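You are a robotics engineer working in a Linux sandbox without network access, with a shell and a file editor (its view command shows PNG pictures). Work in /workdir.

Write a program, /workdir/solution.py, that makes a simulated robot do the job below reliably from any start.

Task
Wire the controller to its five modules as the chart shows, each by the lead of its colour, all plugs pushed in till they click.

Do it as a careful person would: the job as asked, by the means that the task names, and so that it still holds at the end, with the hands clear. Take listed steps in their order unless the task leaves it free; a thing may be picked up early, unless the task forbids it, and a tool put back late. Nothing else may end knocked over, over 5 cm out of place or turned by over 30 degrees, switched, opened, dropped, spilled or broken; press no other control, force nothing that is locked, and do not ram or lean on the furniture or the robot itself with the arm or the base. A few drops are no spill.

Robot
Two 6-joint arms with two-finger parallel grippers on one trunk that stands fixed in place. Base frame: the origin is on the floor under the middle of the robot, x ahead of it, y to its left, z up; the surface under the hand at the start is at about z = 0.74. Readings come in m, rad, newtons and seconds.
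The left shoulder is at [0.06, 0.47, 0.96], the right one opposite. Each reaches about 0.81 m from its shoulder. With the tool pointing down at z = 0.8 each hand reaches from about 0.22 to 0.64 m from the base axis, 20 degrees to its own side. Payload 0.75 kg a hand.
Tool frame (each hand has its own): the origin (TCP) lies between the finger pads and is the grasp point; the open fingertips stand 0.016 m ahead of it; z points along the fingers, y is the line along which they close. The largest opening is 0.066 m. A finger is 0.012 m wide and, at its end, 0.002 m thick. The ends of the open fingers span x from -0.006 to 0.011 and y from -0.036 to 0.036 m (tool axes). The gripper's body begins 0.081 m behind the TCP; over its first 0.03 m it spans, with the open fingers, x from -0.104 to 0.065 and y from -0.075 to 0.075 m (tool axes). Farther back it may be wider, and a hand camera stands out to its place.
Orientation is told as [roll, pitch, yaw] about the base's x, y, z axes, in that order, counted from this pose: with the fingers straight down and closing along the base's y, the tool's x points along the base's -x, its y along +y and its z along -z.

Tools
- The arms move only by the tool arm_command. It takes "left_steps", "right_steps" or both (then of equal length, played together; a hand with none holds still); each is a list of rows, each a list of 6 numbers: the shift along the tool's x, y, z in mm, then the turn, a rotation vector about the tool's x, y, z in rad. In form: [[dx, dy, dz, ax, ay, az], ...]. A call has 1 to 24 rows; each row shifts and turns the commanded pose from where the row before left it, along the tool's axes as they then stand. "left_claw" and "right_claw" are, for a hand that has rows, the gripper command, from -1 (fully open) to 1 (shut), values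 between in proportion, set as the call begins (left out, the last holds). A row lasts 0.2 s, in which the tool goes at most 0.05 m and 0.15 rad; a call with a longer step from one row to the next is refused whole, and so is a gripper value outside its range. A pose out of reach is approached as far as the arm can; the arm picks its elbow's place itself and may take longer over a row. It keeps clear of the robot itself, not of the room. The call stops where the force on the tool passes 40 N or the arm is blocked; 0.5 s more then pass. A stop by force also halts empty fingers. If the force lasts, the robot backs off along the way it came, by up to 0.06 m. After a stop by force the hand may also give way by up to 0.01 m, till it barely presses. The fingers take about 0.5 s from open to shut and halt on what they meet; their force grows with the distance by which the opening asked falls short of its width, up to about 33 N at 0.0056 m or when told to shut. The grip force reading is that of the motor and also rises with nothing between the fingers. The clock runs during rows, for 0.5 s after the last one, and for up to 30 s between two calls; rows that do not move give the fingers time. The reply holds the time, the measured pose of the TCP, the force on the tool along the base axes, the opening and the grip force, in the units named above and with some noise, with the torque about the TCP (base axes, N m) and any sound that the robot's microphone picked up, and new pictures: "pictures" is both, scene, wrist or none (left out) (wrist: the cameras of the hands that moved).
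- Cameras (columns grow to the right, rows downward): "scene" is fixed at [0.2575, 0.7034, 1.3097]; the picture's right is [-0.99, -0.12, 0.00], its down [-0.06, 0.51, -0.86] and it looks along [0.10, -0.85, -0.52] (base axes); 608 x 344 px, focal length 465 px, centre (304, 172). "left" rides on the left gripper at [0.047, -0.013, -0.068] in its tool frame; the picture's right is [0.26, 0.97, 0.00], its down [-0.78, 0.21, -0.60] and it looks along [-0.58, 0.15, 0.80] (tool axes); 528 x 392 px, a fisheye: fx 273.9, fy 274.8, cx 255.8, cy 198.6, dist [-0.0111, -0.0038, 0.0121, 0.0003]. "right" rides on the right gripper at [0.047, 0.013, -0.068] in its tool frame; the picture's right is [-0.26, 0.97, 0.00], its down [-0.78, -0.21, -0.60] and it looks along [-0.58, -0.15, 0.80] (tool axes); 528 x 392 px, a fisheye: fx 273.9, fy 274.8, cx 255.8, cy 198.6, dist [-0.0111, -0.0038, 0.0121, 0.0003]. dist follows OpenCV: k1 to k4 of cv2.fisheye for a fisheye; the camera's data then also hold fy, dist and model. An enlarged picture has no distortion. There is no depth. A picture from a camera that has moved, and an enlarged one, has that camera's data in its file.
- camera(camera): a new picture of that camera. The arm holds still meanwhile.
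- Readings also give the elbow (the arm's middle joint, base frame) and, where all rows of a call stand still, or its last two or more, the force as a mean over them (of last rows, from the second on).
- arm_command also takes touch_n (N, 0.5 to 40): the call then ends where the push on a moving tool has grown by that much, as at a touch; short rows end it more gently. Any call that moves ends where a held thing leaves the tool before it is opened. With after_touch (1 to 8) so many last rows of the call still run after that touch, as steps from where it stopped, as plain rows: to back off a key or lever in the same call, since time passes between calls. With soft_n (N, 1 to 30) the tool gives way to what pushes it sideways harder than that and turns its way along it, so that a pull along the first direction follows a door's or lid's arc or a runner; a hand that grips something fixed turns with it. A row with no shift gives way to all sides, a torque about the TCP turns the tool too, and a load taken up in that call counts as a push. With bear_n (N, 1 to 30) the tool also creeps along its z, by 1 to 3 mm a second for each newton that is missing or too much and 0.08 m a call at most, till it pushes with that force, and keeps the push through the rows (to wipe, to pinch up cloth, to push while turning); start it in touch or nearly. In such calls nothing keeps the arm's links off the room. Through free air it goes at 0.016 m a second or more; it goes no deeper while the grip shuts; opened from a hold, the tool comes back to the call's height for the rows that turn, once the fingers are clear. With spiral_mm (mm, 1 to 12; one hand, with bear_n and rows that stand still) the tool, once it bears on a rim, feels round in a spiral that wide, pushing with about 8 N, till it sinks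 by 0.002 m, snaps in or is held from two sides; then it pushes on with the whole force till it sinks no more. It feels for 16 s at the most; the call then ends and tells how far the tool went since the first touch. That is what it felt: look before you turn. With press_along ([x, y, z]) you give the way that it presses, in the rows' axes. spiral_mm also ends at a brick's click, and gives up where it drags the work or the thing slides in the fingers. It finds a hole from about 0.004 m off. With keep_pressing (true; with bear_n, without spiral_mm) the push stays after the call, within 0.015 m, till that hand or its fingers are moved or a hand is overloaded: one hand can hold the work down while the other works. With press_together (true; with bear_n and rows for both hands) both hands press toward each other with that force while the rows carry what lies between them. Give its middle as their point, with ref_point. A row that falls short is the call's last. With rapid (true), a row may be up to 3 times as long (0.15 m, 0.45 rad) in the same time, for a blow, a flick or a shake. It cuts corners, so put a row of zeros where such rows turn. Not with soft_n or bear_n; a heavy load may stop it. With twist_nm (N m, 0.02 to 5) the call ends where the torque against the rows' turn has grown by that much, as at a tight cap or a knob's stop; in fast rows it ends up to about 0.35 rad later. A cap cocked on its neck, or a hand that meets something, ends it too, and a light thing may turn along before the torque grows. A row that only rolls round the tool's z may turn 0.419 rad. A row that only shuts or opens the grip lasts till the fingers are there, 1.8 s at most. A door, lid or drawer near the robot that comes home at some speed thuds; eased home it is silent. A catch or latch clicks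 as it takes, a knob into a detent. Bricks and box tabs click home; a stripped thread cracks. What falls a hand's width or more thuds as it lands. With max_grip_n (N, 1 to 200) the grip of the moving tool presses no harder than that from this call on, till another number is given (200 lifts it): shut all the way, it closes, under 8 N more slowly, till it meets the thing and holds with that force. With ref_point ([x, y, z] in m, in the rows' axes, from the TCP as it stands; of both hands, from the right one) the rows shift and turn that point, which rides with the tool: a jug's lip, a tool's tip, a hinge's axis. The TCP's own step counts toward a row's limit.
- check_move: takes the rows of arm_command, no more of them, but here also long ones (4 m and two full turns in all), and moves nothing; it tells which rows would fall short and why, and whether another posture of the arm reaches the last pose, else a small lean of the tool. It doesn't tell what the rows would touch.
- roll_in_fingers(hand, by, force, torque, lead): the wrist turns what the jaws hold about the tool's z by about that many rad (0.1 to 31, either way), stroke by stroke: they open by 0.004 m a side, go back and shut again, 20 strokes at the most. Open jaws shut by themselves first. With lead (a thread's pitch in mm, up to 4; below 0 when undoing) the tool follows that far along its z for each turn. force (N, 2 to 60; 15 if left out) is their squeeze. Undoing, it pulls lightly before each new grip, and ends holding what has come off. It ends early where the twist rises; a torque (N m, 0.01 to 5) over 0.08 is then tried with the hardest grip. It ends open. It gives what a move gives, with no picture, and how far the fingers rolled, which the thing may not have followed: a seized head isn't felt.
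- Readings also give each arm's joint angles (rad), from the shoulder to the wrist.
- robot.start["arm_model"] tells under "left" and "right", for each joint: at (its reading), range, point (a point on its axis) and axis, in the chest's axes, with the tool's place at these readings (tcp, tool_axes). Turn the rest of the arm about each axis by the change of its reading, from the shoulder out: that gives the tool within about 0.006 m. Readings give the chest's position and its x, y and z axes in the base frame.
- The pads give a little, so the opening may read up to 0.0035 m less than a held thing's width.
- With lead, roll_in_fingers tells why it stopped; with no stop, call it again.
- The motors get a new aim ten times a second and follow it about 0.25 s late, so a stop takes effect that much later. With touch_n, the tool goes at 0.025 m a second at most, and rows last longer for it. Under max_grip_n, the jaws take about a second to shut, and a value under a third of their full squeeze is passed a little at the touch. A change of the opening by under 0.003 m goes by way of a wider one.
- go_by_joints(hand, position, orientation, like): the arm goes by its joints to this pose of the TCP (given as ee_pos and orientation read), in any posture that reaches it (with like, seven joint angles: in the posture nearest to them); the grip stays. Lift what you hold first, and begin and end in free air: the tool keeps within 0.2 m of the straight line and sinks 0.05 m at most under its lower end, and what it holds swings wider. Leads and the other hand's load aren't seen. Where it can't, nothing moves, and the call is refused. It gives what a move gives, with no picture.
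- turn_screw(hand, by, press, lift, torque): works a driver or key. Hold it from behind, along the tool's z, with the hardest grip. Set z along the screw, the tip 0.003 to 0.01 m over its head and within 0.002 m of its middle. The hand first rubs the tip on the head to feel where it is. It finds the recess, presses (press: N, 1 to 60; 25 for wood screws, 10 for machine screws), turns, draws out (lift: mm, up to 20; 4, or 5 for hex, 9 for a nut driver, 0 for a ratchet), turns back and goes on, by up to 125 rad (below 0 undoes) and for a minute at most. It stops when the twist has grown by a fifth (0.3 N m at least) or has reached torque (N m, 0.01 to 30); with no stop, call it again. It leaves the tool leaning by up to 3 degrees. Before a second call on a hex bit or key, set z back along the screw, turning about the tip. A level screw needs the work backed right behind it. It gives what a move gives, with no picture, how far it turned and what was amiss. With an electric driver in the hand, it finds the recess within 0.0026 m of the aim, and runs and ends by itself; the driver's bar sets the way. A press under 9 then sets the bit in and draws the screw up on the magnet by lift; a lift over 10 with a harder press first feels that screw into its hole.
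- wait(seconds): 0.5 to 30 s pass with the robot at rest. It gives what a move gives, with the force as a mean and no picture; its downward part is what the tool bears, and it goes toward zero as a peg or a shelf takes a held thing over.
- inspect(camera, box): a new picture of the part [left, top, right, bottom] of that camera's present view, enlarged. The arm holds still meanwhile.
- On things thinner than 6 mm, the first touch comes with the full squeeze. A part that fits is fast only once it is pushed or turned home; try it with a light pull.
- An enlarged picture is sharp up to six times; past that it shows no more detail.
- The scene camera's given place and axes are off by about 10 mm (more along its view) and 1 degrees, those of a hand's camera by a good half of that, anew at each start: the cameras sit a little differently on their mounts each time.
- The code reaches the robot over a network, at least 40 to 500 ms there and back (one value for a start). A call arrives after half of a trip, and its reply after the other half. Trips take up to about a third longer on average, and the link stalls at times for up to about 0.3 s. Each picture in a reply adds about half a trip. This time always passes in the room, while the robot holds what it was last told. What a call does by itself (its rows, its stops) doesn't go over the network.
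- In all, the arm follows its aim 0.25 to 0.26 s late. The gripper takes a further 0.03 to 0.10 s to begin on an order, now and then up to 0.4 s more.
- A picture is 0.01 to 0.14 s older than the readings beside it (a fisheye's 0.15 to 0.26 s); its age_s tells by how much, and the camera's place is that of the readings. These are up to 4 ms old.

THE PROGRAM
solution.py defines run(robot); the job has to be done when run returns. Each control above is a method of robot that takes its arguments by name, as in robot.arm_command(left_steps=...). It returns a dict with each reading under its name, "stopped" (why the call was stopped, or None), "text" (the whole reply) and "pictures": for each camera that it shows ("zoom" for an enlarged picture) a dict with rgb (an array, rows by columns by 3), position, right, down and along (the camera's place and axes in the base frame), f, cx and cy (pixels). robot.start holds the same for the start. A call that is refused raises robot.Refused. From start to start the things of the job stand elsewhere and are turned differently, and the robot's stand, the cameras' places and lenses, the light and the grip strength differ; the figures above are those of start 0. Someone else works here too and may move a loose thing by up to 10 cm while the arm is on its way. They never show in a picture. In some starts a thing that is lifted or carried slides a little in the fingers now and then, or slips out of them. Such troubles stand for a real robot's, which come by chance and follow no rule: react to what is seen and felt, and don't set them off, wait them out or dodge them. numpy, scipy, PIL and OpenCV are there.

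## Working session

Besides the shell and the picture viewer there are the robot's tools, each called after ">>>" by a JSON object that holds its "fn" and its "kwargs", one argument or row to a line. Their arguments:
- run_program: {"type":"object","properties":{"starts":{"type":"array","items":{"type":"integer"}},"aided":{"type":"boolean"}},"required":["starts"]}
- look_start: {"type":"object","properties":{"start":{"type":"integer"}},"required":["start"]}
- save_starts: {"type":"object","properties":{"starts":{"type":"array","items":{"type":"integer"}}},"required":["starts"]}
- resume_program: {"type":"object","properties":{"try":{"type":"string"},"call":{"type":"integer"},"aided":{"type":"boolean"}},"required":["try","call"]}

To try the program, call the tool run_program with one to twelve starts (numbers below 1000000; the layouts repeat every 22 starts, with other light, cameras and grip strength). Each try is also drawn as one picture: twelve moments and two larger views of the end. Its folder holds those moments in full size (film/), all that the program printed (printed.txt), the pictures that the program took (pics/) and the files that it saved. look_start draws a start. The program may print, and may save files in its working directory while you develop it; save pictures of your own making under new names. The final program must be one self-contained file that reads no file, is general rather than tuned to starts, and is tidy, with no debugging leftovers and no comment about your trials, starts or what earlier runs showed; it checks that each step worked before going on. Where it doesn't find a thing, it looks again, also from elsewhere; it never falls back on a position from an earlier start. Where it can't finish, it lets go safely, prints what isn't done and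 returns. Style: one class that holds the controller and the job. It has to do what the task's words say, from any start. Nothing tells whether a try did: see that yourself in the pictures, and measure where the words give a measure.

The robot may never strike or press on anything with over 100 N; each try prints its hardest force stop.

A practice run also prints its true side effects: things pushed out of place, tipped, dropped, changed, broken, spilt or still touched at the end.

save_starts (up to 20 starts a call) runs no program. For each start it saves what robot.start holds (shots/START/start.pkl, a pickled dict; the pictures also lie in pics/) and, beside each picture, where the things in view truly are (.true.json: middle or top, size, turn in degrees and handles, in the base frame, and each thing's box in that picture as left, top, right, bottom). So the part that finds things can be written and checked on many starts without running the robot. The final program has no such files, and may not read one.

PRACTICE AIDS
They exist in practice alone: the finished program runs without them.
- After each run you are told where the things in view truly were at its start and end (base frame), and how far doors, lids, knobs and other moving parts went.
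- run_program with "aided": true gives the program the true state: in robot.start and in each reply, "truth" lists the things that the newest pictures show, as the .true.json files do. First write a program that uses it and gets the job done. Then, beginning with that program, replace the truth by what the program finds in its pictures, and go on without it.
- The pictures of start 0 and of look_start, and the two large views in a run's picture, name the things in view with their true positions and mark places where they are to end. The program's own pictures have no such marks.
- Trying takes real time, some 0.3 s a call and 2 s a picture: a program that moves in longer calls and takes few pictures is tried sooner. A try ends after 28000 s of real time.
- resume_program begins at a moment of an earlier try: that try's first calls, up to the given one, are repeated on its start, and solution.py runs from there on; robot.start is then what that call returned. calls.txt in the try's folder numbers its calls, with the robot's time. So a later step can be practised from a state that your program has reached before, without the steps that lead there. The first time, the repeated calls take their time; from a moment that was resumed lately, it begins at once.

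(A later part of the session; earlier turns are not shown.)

View /workdir/tmp/m.png

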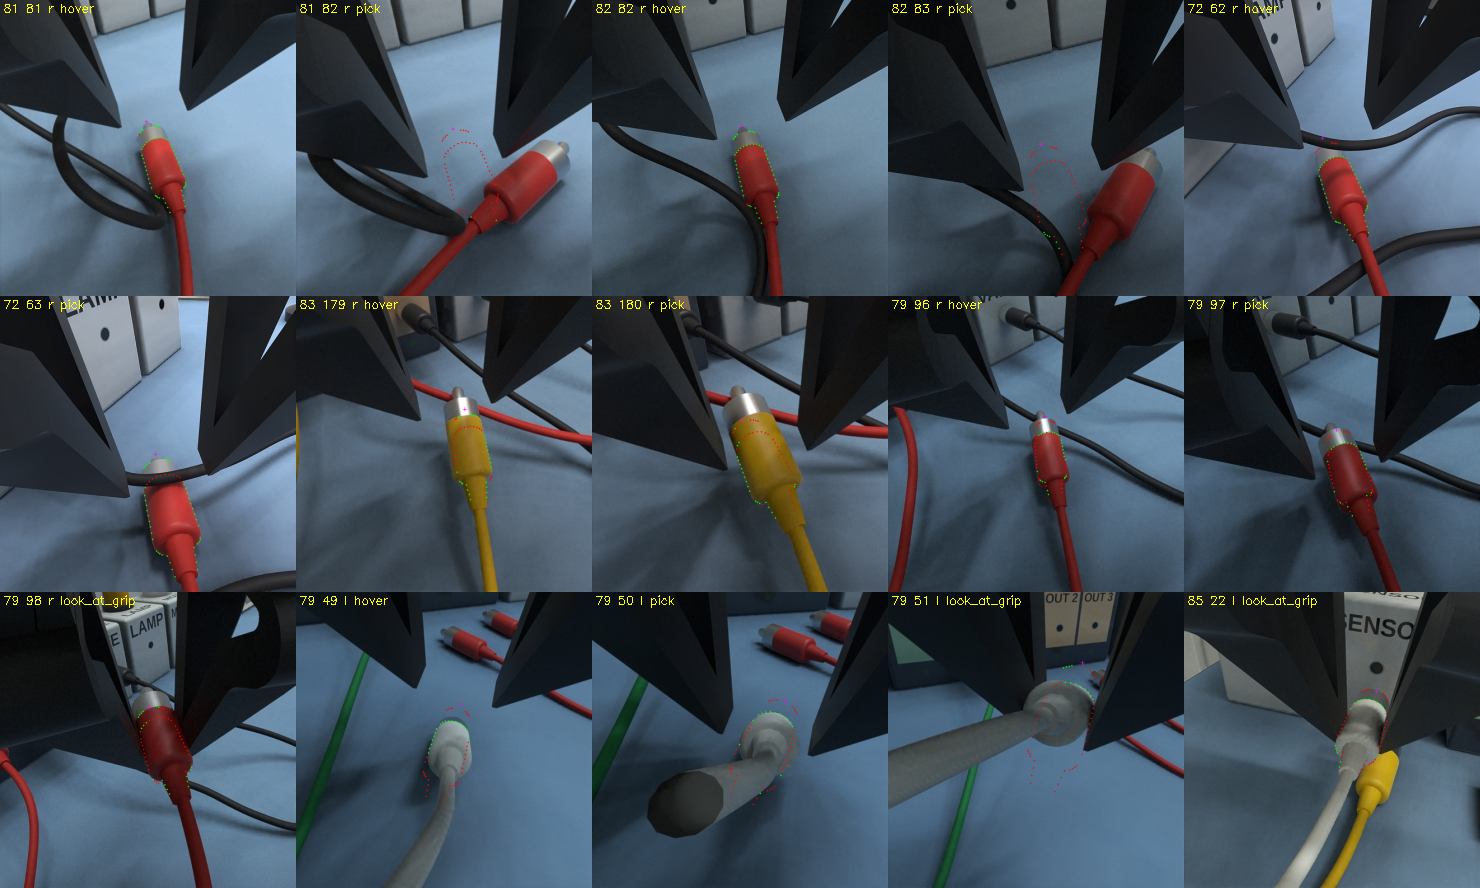

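```bash
cd /workdir && wc -l src/*.py && cat src/a_head.py
```

```text
  287 src/a_head.py
  364 src/b_vision.py
  604 src/c_job.py
  145 src/dev.py
 1400 total
"""Wires the controller to its five modules, one lead after the other.

Everything is measured with the wrist cameras, in the bench frame: its origin is
on the bench below socket OUT 1, x points into the modules' faces, y left, z up.
A plug's frame has its origin at the plug's middle and x toward the pin.
"""
import contextlib
import itertools
from collections import Counter
from types import SimpleNamespace as Record

import cv2
import numpy as np
from numpy.linalg import inv, norm
from scipy.linalg import block_diag
from scipy.spatial import ConvexHull
from scipy.spatial.transform import Rotation

MM = 0.001
X, Y, Z = np.eye(3)

# The wiring chart: each lead's right and left socket.
CHART = {"green": ("IN 2", "BUTTON"), "white": ("IN 1", "SENSOR"), "black": ("VALVE", "OUT 3"),
         "red": ("MOTOR", "OUT 2"), "yellow": ("LAMP", "OUT 1")}
# Shapes of the parts. Sockets are given by their y in mm.
SOCKETS = {"BUTTON": 214.5, "SENSOR": 150, "IN 1": 80, "IN 2": 40, "OUT 1": 0,
           "OUT 2": -40, "OUT 3": -80, "VALVE": -148, "LAMP": -210, "MOTOR": -272}
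SOCKET_HEIGHT = 40 * MM
PLUG_RADIUS = 7.5 * MM
PIN_TIP = 25 * MM * X
PIN_LENGTH = 10 * MM
PLUG_LINE = np.outer(np.linspace(-25, 25, 6), X * MM)
PAINT = {"green": (0.55, 1.15, 0.35), "white": (2.0, 1.6, 1.35), "black": (-1, -1, -1),
         "yellow": (2.1, 1.3, 0.25), "red": (1.9, 0.4, 0.3)}
GREY = np.ones(3) / 3

# The arms: joints in use, their stiffness (N m per rad), and the spread of their
# errors (six joint offsets, the tool's offset, the base's place in the bench frame).
JOINTS = [0, 1, 3, 4, 5, 6]
STIFFNESS = np.array([45, 260, 230, 80, 40, 10])
EASY_POSTURE = np.array([0.8, 0.5, 1.6, 0, 1.0, 0.8])
ERROR_GUESS = np.r_[np.zeros(9), -0.52, -0.05, -0.74]
ERROR_SPREAD = np.r_[0.015, 0.012, 0.014, 0.045, 0.03, 0.04, [0.003] * 3, 0.01, 0.2, 0.005]
AIM_SCATTER = np.repeat([0.7 * MM, 0.003], 3)
FULL_OPENING = 0.066
FINGERS_DOWN = np.diag([-1.0, 1.0, -1.0])

STILL = [0] * 6
FAST, STEADY, SLOW = 45 * MM, 20 * MM, 4 * MM
MOST_STEPS = 70
CARRY_HEIGHT, HANGING_HEIGHT = 0.09, 0.51
# The hand's way down with a hanging lead: how far back, which part of the way aside, how high.
DESCENT = ((0, 0, HANGING_HEIGHT), (0, 0, 0.41), (0.1, 0, 0.37), (0.2, 0, 0.29), (0.26, 0.1, 0.2), (0.18, 0.7, 0.14))
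HOVER, STANDOFF = 0.038, 4 * MM
# The steps of a push: the force in N, and how many mm the pin has to be in before that force is used.
PUSHES = ((3, -4), (6, -2), (9, -1), (13, 1), (16, 2.5), (19, 3), (22, 3.5), (25, 4), (28, 4))
GRIP_OPENING = 0.025
BODY, CONE = -3.5 * MM, -23 * MM
TILTS = (20, 28, 16, 36, 8, 45, 0, -15, -30)
STATIONS = (0.19, 0.04, -0.11, -0.26)
# How far a plug may be from where it is expected (shifts and turns about its own axes).
ON_BENCH = (4 * MM, 4 * MM, 3 * MM, 1e-4, 0.02, 0.1)
IN_SOCKET = (4 * MM, 1 * MM, 1 * MM, 1e-4, 0.02, 0.02)
IN_HAND = (4 * MM, 1 * MM, 3 * MM, 1e-4, 0.08, 0.015)
HOVER_BOX = [135, 15, 385, 265]
GRIP_BOX = [150, 55, 390, 295]
# Cells of the top view of the bench.
CELL = 2 * MM
CELLS = np.stack(np.meshgrid(np.arange(-0.33, -0.004, CELL), np.arange(-0.36, 0.3, CELL), [0],
                             indexing="ij"), -1)[:, :, 0]
# Places and headings in which a plug may be laid down.
SPOT_X, SPOT_Y, SPOT_YAWS = (grid.ravel() for grid in np.meshgrid(
    np.arange(-0.24, -0.06, 0.01), np.arange(-0.3, 0.255, 0.01), np.radians(np.arange(-90, 91, 15))))
SPOTS, SPOT_AXES = np.c_[SPOT_X, SPOT_Y, 0 * SPOT_X], np.c_[np.cos(SPOT_YAWS), np.sin(SPOT_YAWS), 0 * SPOT_X]


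# ---------------------------------------------------------------- geometry

def unit(v):
    return v / (norm(v, axis=-1, keepdims=True) + 1e-12)


def ramp(v, low, high):
    return np.clip((v - low) / (high - low), 0, 1)


def turn(vector):
    return cv2.Rodrigues(np.asarray(vector, float))[0]


def turn_of(rotation):
    return Rotation.from_matrix(rotation).as_rotvec()


def pose(rotation, place):
    result = np.eye(4)
    result[:3, :3], result[:3, 3] = rotation, place
    return result


def apply(frame, points):
    return points @ frame[:3, :3].T + frame[:3, 3]


def shifted(frame, by):
    return pose(frame[:3, :3], frame[:3, 3] + by)


def nudged(frame, x):
    """The frame shifted by x[:3] and turned by x[3:], along its own axes."""
    return frame @ pose(turn(x[3:]), x[:3])


def swung(frame, x):
    """The frame shifted by x[:3] and turned about its origin by x[3:], along the outer axes."""
    return pose(turn(x[3:]) @ frame[:3, :3], frame[:3, 3] + x[:3])


def gap(frame, goal):
    """The x for which swung(frame, x) is the goal."""
    return np.r_[goal[:3, 3] - frame[:3, 3], turn_of(goal[:3, :3] @ frame[:3, :3].T)]


def tilted(degrees):
    """The tool's axes with the fingers tilted forward from straight down."""
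    return turn(-np.radians(degrees) * Y) @ FINGERS_DOWN


def lying(x, y, yaw):
    return pose(turn(yaw * Z), [x, y, PLUG_RADIUS])


def levelled(frame):
    return pose(turn(np.arctan2(frame[1, 0], frame[0, 0]) * Z), frame[:3, 3])


def socket_place(name):
    return np.array([0, SOCKETS[name] * MM, SOCKET_HEIGHT])


def at_socket(name, standoff, roll=0.0):
    """A plug in line with a socket, the tip of its pin that far from the face."""
    return pose(turn(roll * X), socket_place(name) - PIN_TIP - standoff * X)


def in_loop(colour, points):
    """Whether any of the points lie at or inside the loop in which this lead will lie when it is in."""
    right, left = (SOCKETS[name] * MM for name in CHART[colour])
    aside = abs(points[..., 1] - (left + right) / 2)
    behind = -points[..., 0] - 0.215 + 0.22 * (left - right)
    outside = np.max([aside - (left - right) / 2, behind, 0.77 * (aside - 0.02) + 0.64 * behind], 0)
    return np.any(outside < 0.012 + 0.014 * ramp(points[..., 0], -0.07, -0.04), -1)


def grip_frame(tilt, along=BODY):
    """The plug in the tool's frame, with the fingertips at that place along it and a little below its axis."""
    return inv(pose(tilted(tilt), np.array([along, 0, -3.8 * MM]) - tilted(tilt) @ [3 * MM, 0, 16 * MM]))


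def hand_is_clear(tool, sockets):
    """Whether the open hand keeps off the robot's stand, the modules, the chart and the plugs in these sockets."""
    w = GRIP_OPENING / 2 / MM
    half = np.array([(-2, w, 16), (8, w + 2, 16), (-13, w + 3, -14), (-4, w + 15, -14), (14, w + 15, -14),
                     (-19, w + 5, -32), (-10, w + 25, -32), (-26, w + 6, -50), (-15, w + 38, -50),
                     (20, w + 38, -50), (-30, 75, -81), (30, 75, -81), (-104, 25, -81), (70, 35, -60)])
    corners = apply(tool, np.stack([half, half * [1, -1, 1]], 1) * MM)
    x, y, z = corners.reshape(-1, 3).T
    modules = (abs(y + 0.03) < 0.285) & ((x > -0.003) & (z < 0.09) | (x > 0.01) & (z < 0.108) | (x > 0.072))
    if np.any(modules | (x < -0.348)):
        return False
    sides = ConvexHull(corners[:10].reshape(-1, 3)).equations
    plugs = np.reshape([socket_place(name) - out * MM * X for name in sockets for out in (5, 15, 25)], (-1, 3))
    return np.all((plugs @ sides[:, :3].T + sides[:, 3]).max(1) > PLUG_RADIUS + 2 * MM)


# ---------------------------------------------------------------- kinematics

def make_arm(name, model, chest):
    return Record(name=name, side=1 if name == "left" else -1, at=np.array(model["at"])[JOINTS],
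                  limits=np.array(model["range"])[JOINTS], points=np.array(model["point"])[JOINTS] + chest,
                  axes=unit(np.array(model["axis"])[JOINTS]),
                  tool=pose(Rotation.from_matrix(np.array(model["tool_axes"]).T).as_matrix(), model["tcp"] + chest),
                  errors=ERROR_GUESS.copy(), sightings=[], mount=nominal_mount(name), balance=np.ones(3),
                  lag=np.zeros(12), lag_covariance=np.eye(12) * 1e-6, opening=FULL_OPENING, resting=False, plug=None, held=None)


def forward(arm, q, errors=np.zeros(12)):
    """The tool's pose and Jacobian: as read in the base frame or, with the arm's errors, in the bench frame."""
    frame, points, axes = pose(np.eye(3), errors[9:]), [], []
    for point, axis, angle in zip(arm.points, arm.axes, q + errors[:6] - arm.at):
        points.append(apply(frame, point))
        axes.append(frame[:3, :3] @ axis)
        rotation = turn(axis * angle)
        frame = frame @ pose(rotation, point - rotation @ point)
    frame = frame @ arm.tool @ pose(np.eye(3), errors[6:9])
    return frame, np.vstack([np.cross(axes, frame[:3, 3] - points).T, np.transpose(axes)])


def inverse(arm, goal, q, errors=np.zeros(12)):
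    """The joint angles near q that come closest to the goal, and what is left of the way."""
    for _ in range(40):
        frame, jacobian = forward(arm, q, errors)
        miss = gap(frame, goal)
        if norm(miss) < 2e-5:
            break
        step = jacobian.T @ np.linalg.solve(jacobian @ jacobian.T + 1e-4 * np.eye(6), miss)
        q = q + step * min(1, 0.4 / abs(step).max())
    return q, norm(miss)


def posture(arm, goal, bend=0.65):
    """Joint angles for a tool pose in the bench frame; None near a limit or with elbow or wrist too straight."""
    q, miss = inverse(arm, goal, EASY_POSTURE, arm.errors)
    q[5] = (q[5] + np.pi) % (2 * np.pi) - np.pi
    within = np.all((q > arm.limits[:, 0] + 0.06) & (q < arm.limits[:, 1] - 0.06))
    return q if miss < 1e-3 and within and q[2] > bend and q[4] > 0.2 else None


def aloft(arm, place):
    """A tool pose at a high place, with the fingers turned and tilted outward as far as needed; or None."""
    outward = np.arctan2(*(place - arm.points[0] - arm.errors[9:])[1::-1])
    least = int(20 + 80 * max(place[2] - 0.1, 0))
    poses = (pose(turn(part * outward * Z) @ tilted(tilt), place)
             for part in (0.3, 0.6, 1) for tilt in range(least, least + 35, 8))
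    return next((tool for tool in poses if posture(arm, tool, 0.4) is not None), None)


def across(arm, y):
    """How far this y lies beyond the robot's middle, on the other arm's side."""
    return arm.side * (arm.errors[10] - y)


def under_hand(arm, landing):
    """The place on the bench over which the hand has to be for the hanging plug to come down on the landing."""
    outward = np.arctan2(*(landing[:3, 3] - arm.points[0] - arm.errors[9:])[1::-1])
    return landing[:3, 3] * [1, 1, 0] + 0.065 * turn(0.3 * outward * Z)[:, 0]


def overreach(arm, centres, axes, grip):
    """Roughly how far beyond the arm's reach plugs with these centres and axes lie."""
    return norm((centres - 0.2 * grip[2, 0] * axes - arm.points[0] - arm.errors[9:])[:, :2], axis=1) - 0.57


def friction(arm, q):
    """How far each joint sags, and how far its command must lead beyond that for it to turn (rad)."""
    reach = norm((forward(arm, q)[0][:3, 3] - arm.points[0])[:2])
    return (np.array([0, -41.5 * reach, -8.5, -2, 0, 0]) / 1000 + arm.lag[:6],
            np.array([5.0, 23 * reach, 12.5 * reach, 2, 1.3, 3.7]) / 1000 + arm.lag[6:])


def refine_friction(arm, sense):
    """One Kalman step on sag and friction, after a free move in which the joints turned in this sense."""
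    sag, band = friction(arm, arm.q)
    scatter = np.linalg.pinv(forward(arm, arm.q)[1], 0.005) * AIM_SCATTER
    noise = scatter @ scatter.T + np.diag(0.25 * band) ** 2
    covariance = arm.lag_covariance + block_diag(0.1 * noise, np.diag(0.015 * band) ** 2)
    effect = np.c_[np.eye(6), np.diag(sense)]
    gain = covariance @ effect.T @ inv(effect @ covariance @ effect.T + noise + np.diag(band * (sense == 0)) ** 2)
    arm.lag = 0.985 * arm.lag + gain @ np.clip(arm.aim - arm.q - sag - sense * band, -0.015, 0.015)
    arm.lag_covariance = covariance - gain @ effect @ covariance


def rows_between(arm, start, end, pace=FAST):
    """Rows no longer than pace for a straight way between two postures, turning as the joints do."""
    first, last = forward(arm, start)[0], forward(arm, end)[0]
    for count in itertools.count(int(norm(gap(first, last)[:3]) / pace) + 1):
        frames = [pose(forward(arm, start + (end - start) * k)[0][:3, :3], first[:3, 3] * (1 - k) + last[:3, 3] * k)
                  for k in np.linspace(0, 1, count + 1)]
        steps = [inv(a) @ b for a, b in zip(frames, frames[1:])]
        rows = np.array([np.r_[step[:3, 3] / MM, turn_of(step[:3, :3])] for step in steps])
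        if norm(rows[:, 3:], axis=1).max() < min(0.14, 15 * pace):
            return rows.tolist()


def estimate_errors(arm):
    """The arm's errors that best explain where its camera was seen to be."""
    errors = arm.errors.copy()
    for _ in range(3):
        normal, right = np.diag(ERROR_SPREAD ** -2.0), (ERROR_GUESS - errors) / ERROR_SPREAD ** 2
        for q, camera, covariance in arm.sightings:
            tool, jacobian = forward(arm, q, errors)
            jacobian[:3] += np.cross(jacobian[3:].T, tool[:3, :3] @ arm.mount[:3, 3]).T
            jacobian = np.c_[jacobian, np.r_[np.c_[tool[:3, :3], np.eye(3)], np.zeros((3, 6))]]
            weighted = jacobian.T @ inv(covariance + np.diag([1 * MM] * 3 + [0.007] * 3) ** 2)
            normal, right = normal + weighted @ jacobian, right + weighted @ gap(tool @ arm.mount, camera)
        errors += np.linalg.solve(normal, right)
    return errors
```

```bash
cd /workdir && cat src/b_vision.py
```

```text
# ---------------------------------------------------------------- pictures

def nominal_mount(name):
    side = 1 if name == "left" else -1
    along, right = unit(np.array([-0.577, 0.153 * side, 0.802])), np.array([0.256 * side, 0.967, 0])
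    right = unit(right - along * (right @ along))
    return pose(np.c_[right, np.cross(along, right), along], [0.0476, -0.0127 * side, -0.0678])


def project(view, points):
    """Pixels of points in the camera's frame."""
    x, y, z = np.moveaxis(points, -1, 0)
    if view.dist is None:
        scale = 1 / np.maximum(z, 1e-3)
    else:
        radius = np.hypot(x, y) + 1e-9
        angle = np.arctan2(radius, z)
        scale = angle * np.polyval([*view.dist[::-1], 1], angle ** 2) / radius
    return np.stack([view.cx + view.f * x * scale, view.cy + view.fy * y * scale], -1)


def pixel_rays(view):
    height, width = view.rgb.shape[:2]
    u, v = np.meshgrid((np.arange(width) - view.cx) / view.f, (np.arange(height) - view.cy) / view.fy)
    if view.dist is None:
        return unit(np.dstack([u, v, np.ones_like(u)]))
    radius, angles = np.hypot(u, v) + 1e-9, np.linspace(0, 1.5, 200)
    angle = np.interp(radius, angles * np.polyval([*view.dist[::-1], 1], angles ** 2), angles)
    return np.dstack([u / radius * np.sin(angle), v / radius * np.sin(angle), np.cos(angle)])


def sample(image, pixels):
    flat = pixels.reshape(-1, 2).astype(np.float32)
    padded = np.vstack([flat, np.zeros((-len(flat) % 1024, 2), np.float32)]).reshape(-1, 1024, 2)
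    values = cv2.remap(image, padded, None, cv2.INTER_LINEAR, borderMode=cv2.BORDER_REPLICATE)
    return values.reshape(-1, *image.shape[2:])[:len(flat)].reshape(*pixels.shape[:-1], *image.shape[2:])


def visible(view, pixels, margin=2):
    size = np.array(view.rgb.shape[1::-1]) - 1
    return np.all((pixels > margin) & (pixels < size - margin), -1) & (sample(view.hidden, pixels) == 0)


def read_map(view, name, points, unseen):
    """The share of one colour class where points of the bench frame appear."""
    pixels = project(view, apply(inv(view.camera), points))
    return np.where(visible(view, pixels), sample(view.maps[name], pixels), unseen)


def edge_line(start, end, count, outward):
    """Edge samples (given in mm): each a point, a second one along the edge and a third one outward."""
    start, end = np.array(start, float), np.array(end, float)
    points = start + np.outer((np.arange(count) + 0.5) / count, end - start)
    return np.stack([points, points + 0.2 * unit(end - start), points + 0.2 * unit(np.array(outward))], 1) * MM


def find_edges(view, samples, colours, reach):
    """Looks across each sample for the nearest strong drop of its colour: found, visible, where, normal."""
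    pixels = project(view, samples)
    centre, along = pixels[:, 0], unit(pixels[:, 1] - pixels[:, 0])
    normal = np.c_[along[:, 1], -along[:, 0]]
    normal *= np.sign(((pixels[:, 2] - centre) * normal).sum(1))[:, None]
    offsets, blur = np.arange(-reach - 1, reach + 2.0), max(1.0, reach / 8)
    strip = sample(cv2.GaussianBlur(view.rgb, (0, 0), blur), centre[:, None] + offsets[:, None] * normal[:, None])
    value = (strip * colours[:, None]).sum(2)
    drop = (value[:, :-2] - value[:, 2:]) / (strip.mean((1, 2))[:, None] + 20) * blur
    peak = (drop[:, 1:-1] >= drop[:, :-2]) & (drop[:, 1:-1] >= drop[:, 2:])
    best = np.argmax(peak * drop[:, 1:-1] * np.exp(-(offsets[2:-2] / reach) ** 2), 1)
    before, top, after = (drop[np.arange(len(best)), best + k] for k in range(3))
    offset = offsets[best + 2] + 0.5 * (before - after) / np.minimum(before - 2 * top + after, -1e-6)
    seen = visible(view, centre, reach / 2 + 2) & (samples[:, 0, 2] > 0)
    return seen & (top >= np.maximum(before, after)) & (top > 0.03), seen, centre + normal * offset[:, None], normal


def fit_edges(models, spread, reaches, sigma=1.0):
    """Fits six pose numbers, zero at first and of the given spread, to edges in pictures.

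    Each model is (view, function from the numbers to edge samples in the camera's frame, edge colours).
    """
    x = np.zeros(6)
    for reach in reaches:
        edges = [find_edges(view, outline(x), colours, max(3, int(reach))) for view, outline, colours in models]
        found, seen, where, normal = (np.concatenate(part) for part in zip(*edges))

        def misses(y):
            pixels = np.concatenate([project(view, outline(y)[:, 0]) for view, outline, _ in models])
            return np.where(found, ((pixels - where) * normal).sum(1), 1e3)

        miss, step = misses(x), np.zeros(6)
        jacobian = np.stack([(misses(x + d) - miss) / 0.01 for d in np.diag(spread * 0.01)], 1)
        for scale in np.geomspace(max(reach, sigma), max(sigma, reach / 5), 6):
            weighted = jacobian.T / (2 * scale * (1 + ((miss + jacobian @ step) / scale) ** 2)) ** 2
            information = weighted @ jacobian + np.eye(6)
            step = -np.linalg.solve(information, weighted @ miss + x / spread)
        x = x + step * spread
    on_edge = abs(miss + jacobian @ step) < 1.5 * sigma
    return Record(x=x, covariance=inv(information) * np.outer(spread, spread), on_edge=on_edge,
                  hits=on_edge.sum(), share=on_edge.sum() / max(1, seen.sum()))


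# ---------------------------------------------------------------- the fingers

def finger_lines(opening, side):
    """A finger's tip edge, front edge and outer rear edge in the tool's frame (mm)."""
    w = opening / 2 / MM
    lines = [((3.5, w - 0.08, 16.09), (-2.15, w - 0.17, 15.91), 8, (0, 0, 1)),
             ((-2.15, w - 0.17, 15.91), (-13.06, w + 2.88, -14), 14, (-1, 0, 0)),
             ((7.4, w + 2.2, 16), (13.57, w + 14.99, -14), 14, (1, 0.3, 0.5))]
    flip = np.array([1, side, 1])
    return [(start * flip, end * flip, count, outward * flip) for start, end, count, outward in lines]


def fit_mount(views, mount):
    """Where the camera sits on the hand, from the fingers' outlines."""
    def model(view):
        edges = np.concatenate([edge_line(*line) for side in (-1, 1) for line in finger_lines(view.opening, side)])
        return view, lambda x: apply(inv(nudged(mount, x)), edges), np.tile(-GREY, (len(edges), 1))

    fit = fit_edges([model(view) for view in views], np.repeat([4 * MM, 0.007], 3), (40, 30, 20, 12, 6, 4))
    fit.mount = nudged(mount, fit.x)
    return fit


def finger_mask(view, mount):
    """The pixels that show a finger or lie outside the lens's circle."""
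    hidden = view.rays[..., 2] < np.cos(1.07)
    flat = view.rays[..., :2] / np.maximum(view.rays[..., 2:], 0.1)
    for side in (-1, 1):
        _, front, rear = finger_lines(view.opening, side)
        inner = rear[0] - side * 2 * Y, rear[1] - side * 11.7 * Y
        corners = apply(inv(mount), np.array([front[:2], rear[:2], inner]) * MM)
        tips, roots = np.moveaxis(corners[..., :2] / corners[..., 2:], 1, 0)
        sides = ConvexHull(np.vstack([tips, tips + 12 * (roots - tips)])).equations
        hidden |= np.all(flat @ sides[:, :2].T + sides[:, 2] < 0.007, -1)
    return hidden.astype(np.uint8)


# ---------------------------------------------------------------- the modules

def is_port(name):
    return name.startswith(("IN", "OUT"))


def face_edges():
    """Edge samples of the holes, the controller's panels and the feet, their colours, and the holes' names."""
    parts, angles = [], (np.arange(12) + 0.5) * np.pi / 6
    radial = np.c_[0 * angles, np.cos(angles), np.sin(angles)]
    for name, y in SOCKETS.items():
        rim = socket_place(name) / MM + 3.2 * radial
        parts.append((np.stack([rim, rim + 0.2 * np.cross(X, radial), rim + 0.2 * radial], 1) * MM, -GREY, name))
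        if is_port(name):
            for side, z in ((-1, 21.9), (1, 78.1)):
                parts.append((edge_line((0, y + side * 18.5, 21.9), (0, y + side * 18.5, 78.1), 7, side * Y), GREY, ""))
                parts.append((edge_line((0, y - 18.5, z), (0, y + 18.5, z), 6, side * Z), GREY, ""))
            parts.append((edge_line((0, y - 20, -0.2), (0, y + 20, -0.2), 5, -Z), -GREY, ""))
        else:
            parts.append((edge_line((0, y - 22, 1.4), (0, y + 22, 1.4), 8, -Z), (1, 0, -0.4), ""))
    samples, colours, names = zip(*parts)
    counts = [len(part) for part in samples]
    return np.concatenate(samples), np.repeat(colours, counts, 0), np.repeat(names, counts)


def fit_faces(view, camera, spread, reaches):
    """The camera's pose in the bench frame, from the edges on the modules' faces."""
    samples, colours, names = face_edges()
    model = view, lambda x: apply(inv(swung(camera, x)), samples), colours
    fit = fit_edges([model], np.repeat(spread, 3), np.array(reaches) * view.f / 274)
    fit.camera, fit.holes = swung(camera, fit.x), Counter(names[fit.on_edge])
    return fit


def find_hole(view, name):
    """How far from its expected place on the face a socket's hole appears; None if it is not seen."""
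    steps = np.arange(-17, 17.1, 0.5) * MM
    spots = steps[None, :, None] * Y + steps[:, None, None] * Z
    pixels = project(view, apply(inv(view.camera), socket_place(name) + spots))
    seen = visible(view, pixels).astype(np.float32)
    light = np.log(sample(cv2.GaussianBlur(view.rgb, (0, 0), 1.5), pixels).mean(2) + 6)
    radius, parts = norm(spots[22:-22, 22:-22], axis=2) / MM, []
    for area in (radius < 2.7, (radius > 3.8) & (radius < 5.5)):
        share, total, square = (cv2.filter2D(seen * light ** k, -1, area / area.sum()) for k in range(3))
        mean = total / (share + 1e-3)
        parts.append((share, mean, np.sqrt(np.maximum(square / (share + 1e-3) - mean ** 2, 0))))
    (inner, dark, spotted), (outer, bright, uneven) = parts
    score = (bright - dark - spotted - uneven) * ramp(np.minimum(inner, outer), 0.3, 0.6) * (norm(spots, axis=2) < 11 * MM)
    return spots[np.unravel_index(np.argmax(score), score.shape)] if score.max() > 0.35 else None


def tones(rgb):
    """Brightness, warmth and greenness; light and colour cast only add to them."""
    red, green, blue = np.moveaxis(np.log(rgb + 6.0), -1, 0)
    return np.stack([(red + green + blue) / 3, red - blue, green - (red + blue) / 2], -1)


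def search_faces(view, span):
    """Finds the row of modules by its colours, up to span to either side of where it is expected."""
    y, z = (grid.ravel() for grid in np.meshgrid(np.arange(-298, 243, 6.0), np.arange(-18, 76, 6.0)))
    paint = np.where(z[:, None] < 2, (90, 120, 150), (35, 40, 50))
    for name, middle in SOCKETS.items():
        if is_port(name):
            paint[(abs(y - middle) < 20.1) & (z > 22)] = (100, 150, 115) if name[0] == "I" else (160, 130, 100)
        else:
            paint[(abs(y - middle) < 28) & (z > 2)] = (140, 143, 145)
    points, stress = np.c_[0 * y, y, z] * MM, (0.4, 1, 2)
    image = (tones(cv2.GaussianBlur(view.rgb, (0, 0), view.f / 140)) * stress).astype(np.float32)
    slides, guesses = np.arange(-span, span, 0.006), []
    for pitch, roll in itertools.product(np.radians(np.arange(-8, 8.1, 1.6)), np.radians(np.arange(-7.5, 7.6, 3))):
        camera = swung(view.camera, np.array([0, 0, 0, roll, pitch, 0]))
        seen = apply(inv(camera), points - slides[:, None, None] * Y)
        pixels = project(view, seen)
        weight = (visible(view, pixels) / (norm(seen, axis=-1) + 0.1) ** 2 + 1e-9)[..., None]
        a, b = ((v - (v * weight).sum(1, keepdims=True) / weight.sum(1, keepdims=True)) * np.sqrt(weight)
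                for v in (sample(image, pixels), tones(paint) * stress))
        match = (a * b).sum((1, 2)) / (norm(a, axis=(1, 2)) * norm(b, axis=(1, 2)) + 1e-9)
        match *= np.minimum(1, (weight > 1e-6).sum((1, 2)) / 250)
        guesses += [(score, slide, camera) for score, slide in zip(match, slides)]
    fits = []
    while guesses and len(fits) < 4:
        _, slide, camera = max(guesses, key=lambda guess: guess[0])
        guesses = [guess for guess in guesses if abs(guess[1] - slide) > 0.013]
        fit = Record(camera=shifted(camera, slide * Y))
        for reaches in ((12, 12, 10, 8, 6), (10, 8, 6, 4), (6, 4, 3)):
            fit = fit_faces(view, fit.camera, (12 * MM, 0.05), reaches)
        fits.append(fit)
    return max(fits, key=lambda fit: fit.hits * fit.share ** 2)


# ---------------------------------------------------------------- the leads

def classify(view):
    """Gives the view a map for the bare bench and for each lead's colour, judged against the bench."""
    rgb = cv2.GaussianBlur(view.rgb, (0, 0), max(0.7, view.f / 400))
    light, warm, green = np.moveaxis(tones(rgb), -1, 0)
    rays, eye = view.rays @ view.camera[:3, :3].T, view.camera[:3, 3]
    x, y, _ = np.moveaxis(eye + rays * eye[2] / np.maximum(-rays[..., 2:], 1e-3), -1, 0)
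    shown = view.hidden == 0
    on_bench = shown & (abs(x + 0.163) < 0.158) & (abs(y + 0.04) < 0.32)
    if on_bench.sum() < 500:
        on_bench = shown
    bare = on_bench & (abs(warm - np.percentile(warm[on_bench], 25)) < 0.1)
    warm, green = warm - np.median(warm[bare]), green - np.median(green[bare])
    dull = ramp(abs(green), 0.2, 0.1)
    bench = ramp(abs(warm), 0.2, 0.1) * dull
    weight, size = cv2.erode(bench * on_bench, np.ones((3, 3))) + 1e-6 * on_bench, (int(view.f / 9) | 1,) * 2
    total, count = (cv2.blur(cv2.blur(v, size), size) for v in (light * weight, weight))
    light = light - total / (count + 1e-12)
    grey = ramp(warm, 0.08, 0.2) * ramp(warm, 0.8, 0.6) * dull
    maps = {"green": ramp(green, 0.15, 0.35) * ramp(warm, 0.7, 0.5),
            "yellow": ramp(warm, 0.6, 1.0) * ramp(green, 0, 0.15),
            "red": ramp(warm, 0.5, 0.8) * ramp(green, -0.1, -0.25),
            "white": grey * ramp(light, 0, 0.25),
            "black": np.maximum(grey * ramp(light, -0.05, -0.35), dull * ramp(warm, 0.7, 0.5) * ramp(light, -0.6, -0.9)),
            "bench": bench}
    view.maps = {name: image.astype(np.float32) for name, image in maps.items()}
    view.bench = np.median(rgb[bare], 0)


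def plug_likeness(view, colour, centres, axes):
    """How well plugs with these centres and axes match the colour maps, 1 at best."""
    facing = view.camera[:3, 3] - centres
    facing = unit(facing - axes * (facing * axes).sum(-1, keepdims=True))
    frames = np.stack([axes, np.cross(axes, facing), facing], -2)

    def share(lengths, widths, radius=0, name=colour, unseen=0.3):
        spots = [(s, t, np.sqrt(max(radius ** 2 - t * t, 0))) for s in lengths for t in widths]
        values = read_map(view, name, centres[:, None] + np.array(spots) * MM @ frames, unseen)
        return values.reshape(-1, len(lengths), len(widths))

    body = share((-13, -9, -4, 0, 4), (-5, 0, 5), 7.5, unseen=0.1).mean((1, 2))
    cone = share((-18, -21, -24, -27), (0,), 2).mean((1, 2))
    cable = share((-31, -35, -39), (-3, 0, 3)).max(2).mean(1)
    collar = 1 - (share((9, 12), (-3, 0, 3), 7, "bench") + 0.5 * share((9, 12), (-3, 0, 3), 7)).mean((1, 2))
    beside = share((-12, -8, -4, 0, 4), (-10.5, 10.5)).mean((1, 2))
    neck = share((-21, -24, -27), (-7, 7)).mean((1, 2))
    ahead = share((29, 33, 37), (-2, 2)).mean((1, 2))
    return (3 * body + cone + cable + collar - 1.5 * beside - neck - ahead) / 6


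def find_plugs(view, colour):
    """The plugs of one colour that lie on the bench in this view, scored by their colours and their outline."""
    points, eye = CELLS + PLUG_RADIUS * Z, view.camera[:3, 3]
    near = norm(points - eye, axis=-1) < 2 * eye[2]
    blobs = cv2.GaussianBlur(read_map(view, colour, points, 0) * near, (0, 0), 4.5 * MM / CELL)
    blobs *= cv2.GaussianBlur(read_map(view, "bench", points, 0.5), (0, 0), 20 * MM / CELL) > 0.2
    steps = np.arange(-4.5, 4.6, 1.5) * MM
    dx, dy, yaw = (grid.ravel() for grid in np.meshgrid(steps, steps, np.radians(np.arange(-180, 180, 10))))
    axes, guesses = np.c_[np.cos(yaw), np.sin(yaw), 0 * yaw], []
    while blobs.max() > 0.5 and len(guesses) < 24:
        peak = points[np.unravel_index(np.argmax(blobs), blobs.shape)]
        blobs[norm(points - peak, axis=-1) < 13 * MM] = 0
        centres = peak + np.c_[dx, dy, 0 * dx] + 5 * MM * axes
        scores = plug_likeness(view, colour, centres, axes)
        best = np.argmax(scores)
        guesses.append((scores[best], lying(*centres[best, :2], yaw[best])))
    plugs = []
    for likeness, frame in guesses:
        if likeness > 0.55:
            fit = fit_plug(view, frame, colour, ON_BENCH)
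            plugs.append(Record(colour=colour, frame=levelled(fit.frame), score=(likeness + fit.hits / 50) / 2))
    return distinct([plug for plug in plugs if plug.score > 0.5 and plug.frame[0, 3] < -0.006])


def distinct(plugs):
    """The plugs from best to worst, less those that overlap a better one."""
    kept, body = [], np.outer([-20, -10, 0, 10], X * MM)
    for plug in sorted(plugs, key=lambda plug: -plug.score):
        if all(norm(apply(plug.frame, body)[:, None] - apply(other.frame, body), axis=-1).min() > 10 * MM
               for other in kept):
            kept.append(plug)
    return kept


def plug_outline(plug):
    """Edge samples of a plug posed in the camera's frame, and their kinds: body, band, nose."""
    centre, axis = plug[:3, 3], plug[:3, 0]
    facing = axis * (centre @ axis) - centre
    distance, facing = max(norm(facing) / MM, 8), unit(facing)

    def spots(s, radius, angle):
        ring = np.outer(np.cos(angle), facing) + np.outer(np.sin(angle), np.cross(axis, facing))
        return centre + (np.outer(s, axis) + np.reshape(radius, (-1, 1)) * ring) * MM

    parts = []
    for side, (ends, radii, count) in itertools.product((-1, 1), (((-12, 5), (7.3, 7.3), 9), ((-18, -24), (4, 3.1), 4))):
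        s, radius = np.linspace(*ends, count), np.linspace(*radii, count)
        angle, slope = side * np.arccos(radius / distance), np.diff(radii) / np.diff(ends)
        parts.append((spots(s, radius, angle), spots(s + 0.2, radius + 0.2 * slope, angle),
                      spots(s, radius + 0.2, angle), [0] * count))
    flanks = np.outer([-1, 1], np.linspace(0, 0.45, 4)) + [[-0.45], [0.45]]
    for s, radius, angle, kind in ((6.1, 7.1, np.linspace(-1.1, 1.1, 11), 1), (14.5, 6.8, flanks.ravel(), 2),
                                   (-14.8, 6.9, np.pi + (flanks + [[-0.5], [0.5]]).ravel(), 0)):
        parts.append((spots(s, radius, angle), spots(s, radius, angle + 0.02),
                      spots(s + 0.2 * np.sign(s), radius, angle), [kind] * len(angle)))
    *points, kinds = (np.concatenate(part) for part in zip(*parts))
    return np.stack(points, 1), kinds


def fit_plug(view, frame, colour, spread):
    """Refines a plug's pose by its outline."""
    paint, seen = np.array(PAINT[colour], float), inv(view.camera) @ frame
    body = unit(paint if colour == "black" else paint - paint.mean())
    colours = np.array([body, unit(GREY) if colour == "white" else body, unit(X - Z)]) / view.balance
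    model = view, lambda x: plug_outline(nudged(seen, x))[0], colours[plug_outline(seen)[1]]
    scale = view.f * MM / norm(seen[:3, 3])
    fit = fit_edges([model], np.array(spread), scale * np.array([6, 4.5, 3.5, 2.5, 1.5, 1]), max(1, 0.3 * scale))
    fit.frame = nudged(frame, fit.x)
    return fit


def cable_over(view, frame):
    """The share of a plug's body that shows another colour than most of it."""
    s, angle = (grid.reshape(-1, 1) for grid in np.meshgrid(np.arange(-13, 4.1), np.linspace(-0.8, 0.8, 13)))
    centre, axis = (inv(view.camera) @ frame)[:3, [3, 0]].T
    facing = unit(axis * (centre @ axis) - centre)
    ring = np.cos(angle) * facing + np.sin(angle) * np.cross(axis, facing)
    pixels = project(view, centre + (s * axis + 7.3 * ring) * MM)
    pixels = pixels[sample(cv2.dilate(view.hidden, np.ones((13, 13))), pixels) == 0]
    if len(pixels) < 20:
        return 0.0
    rgb = sample(cv2.GaussianBlur(view.rgb, (0, 0), 2), pixels) + 4
    usual = np.median(rgb, 0)
    return np.mean((norm(unit(rgb) - unit(usual), axis=1) > 0.3) | (abs(np.log(rgb.sum(1) / usual.sum())) > 1.3))
```

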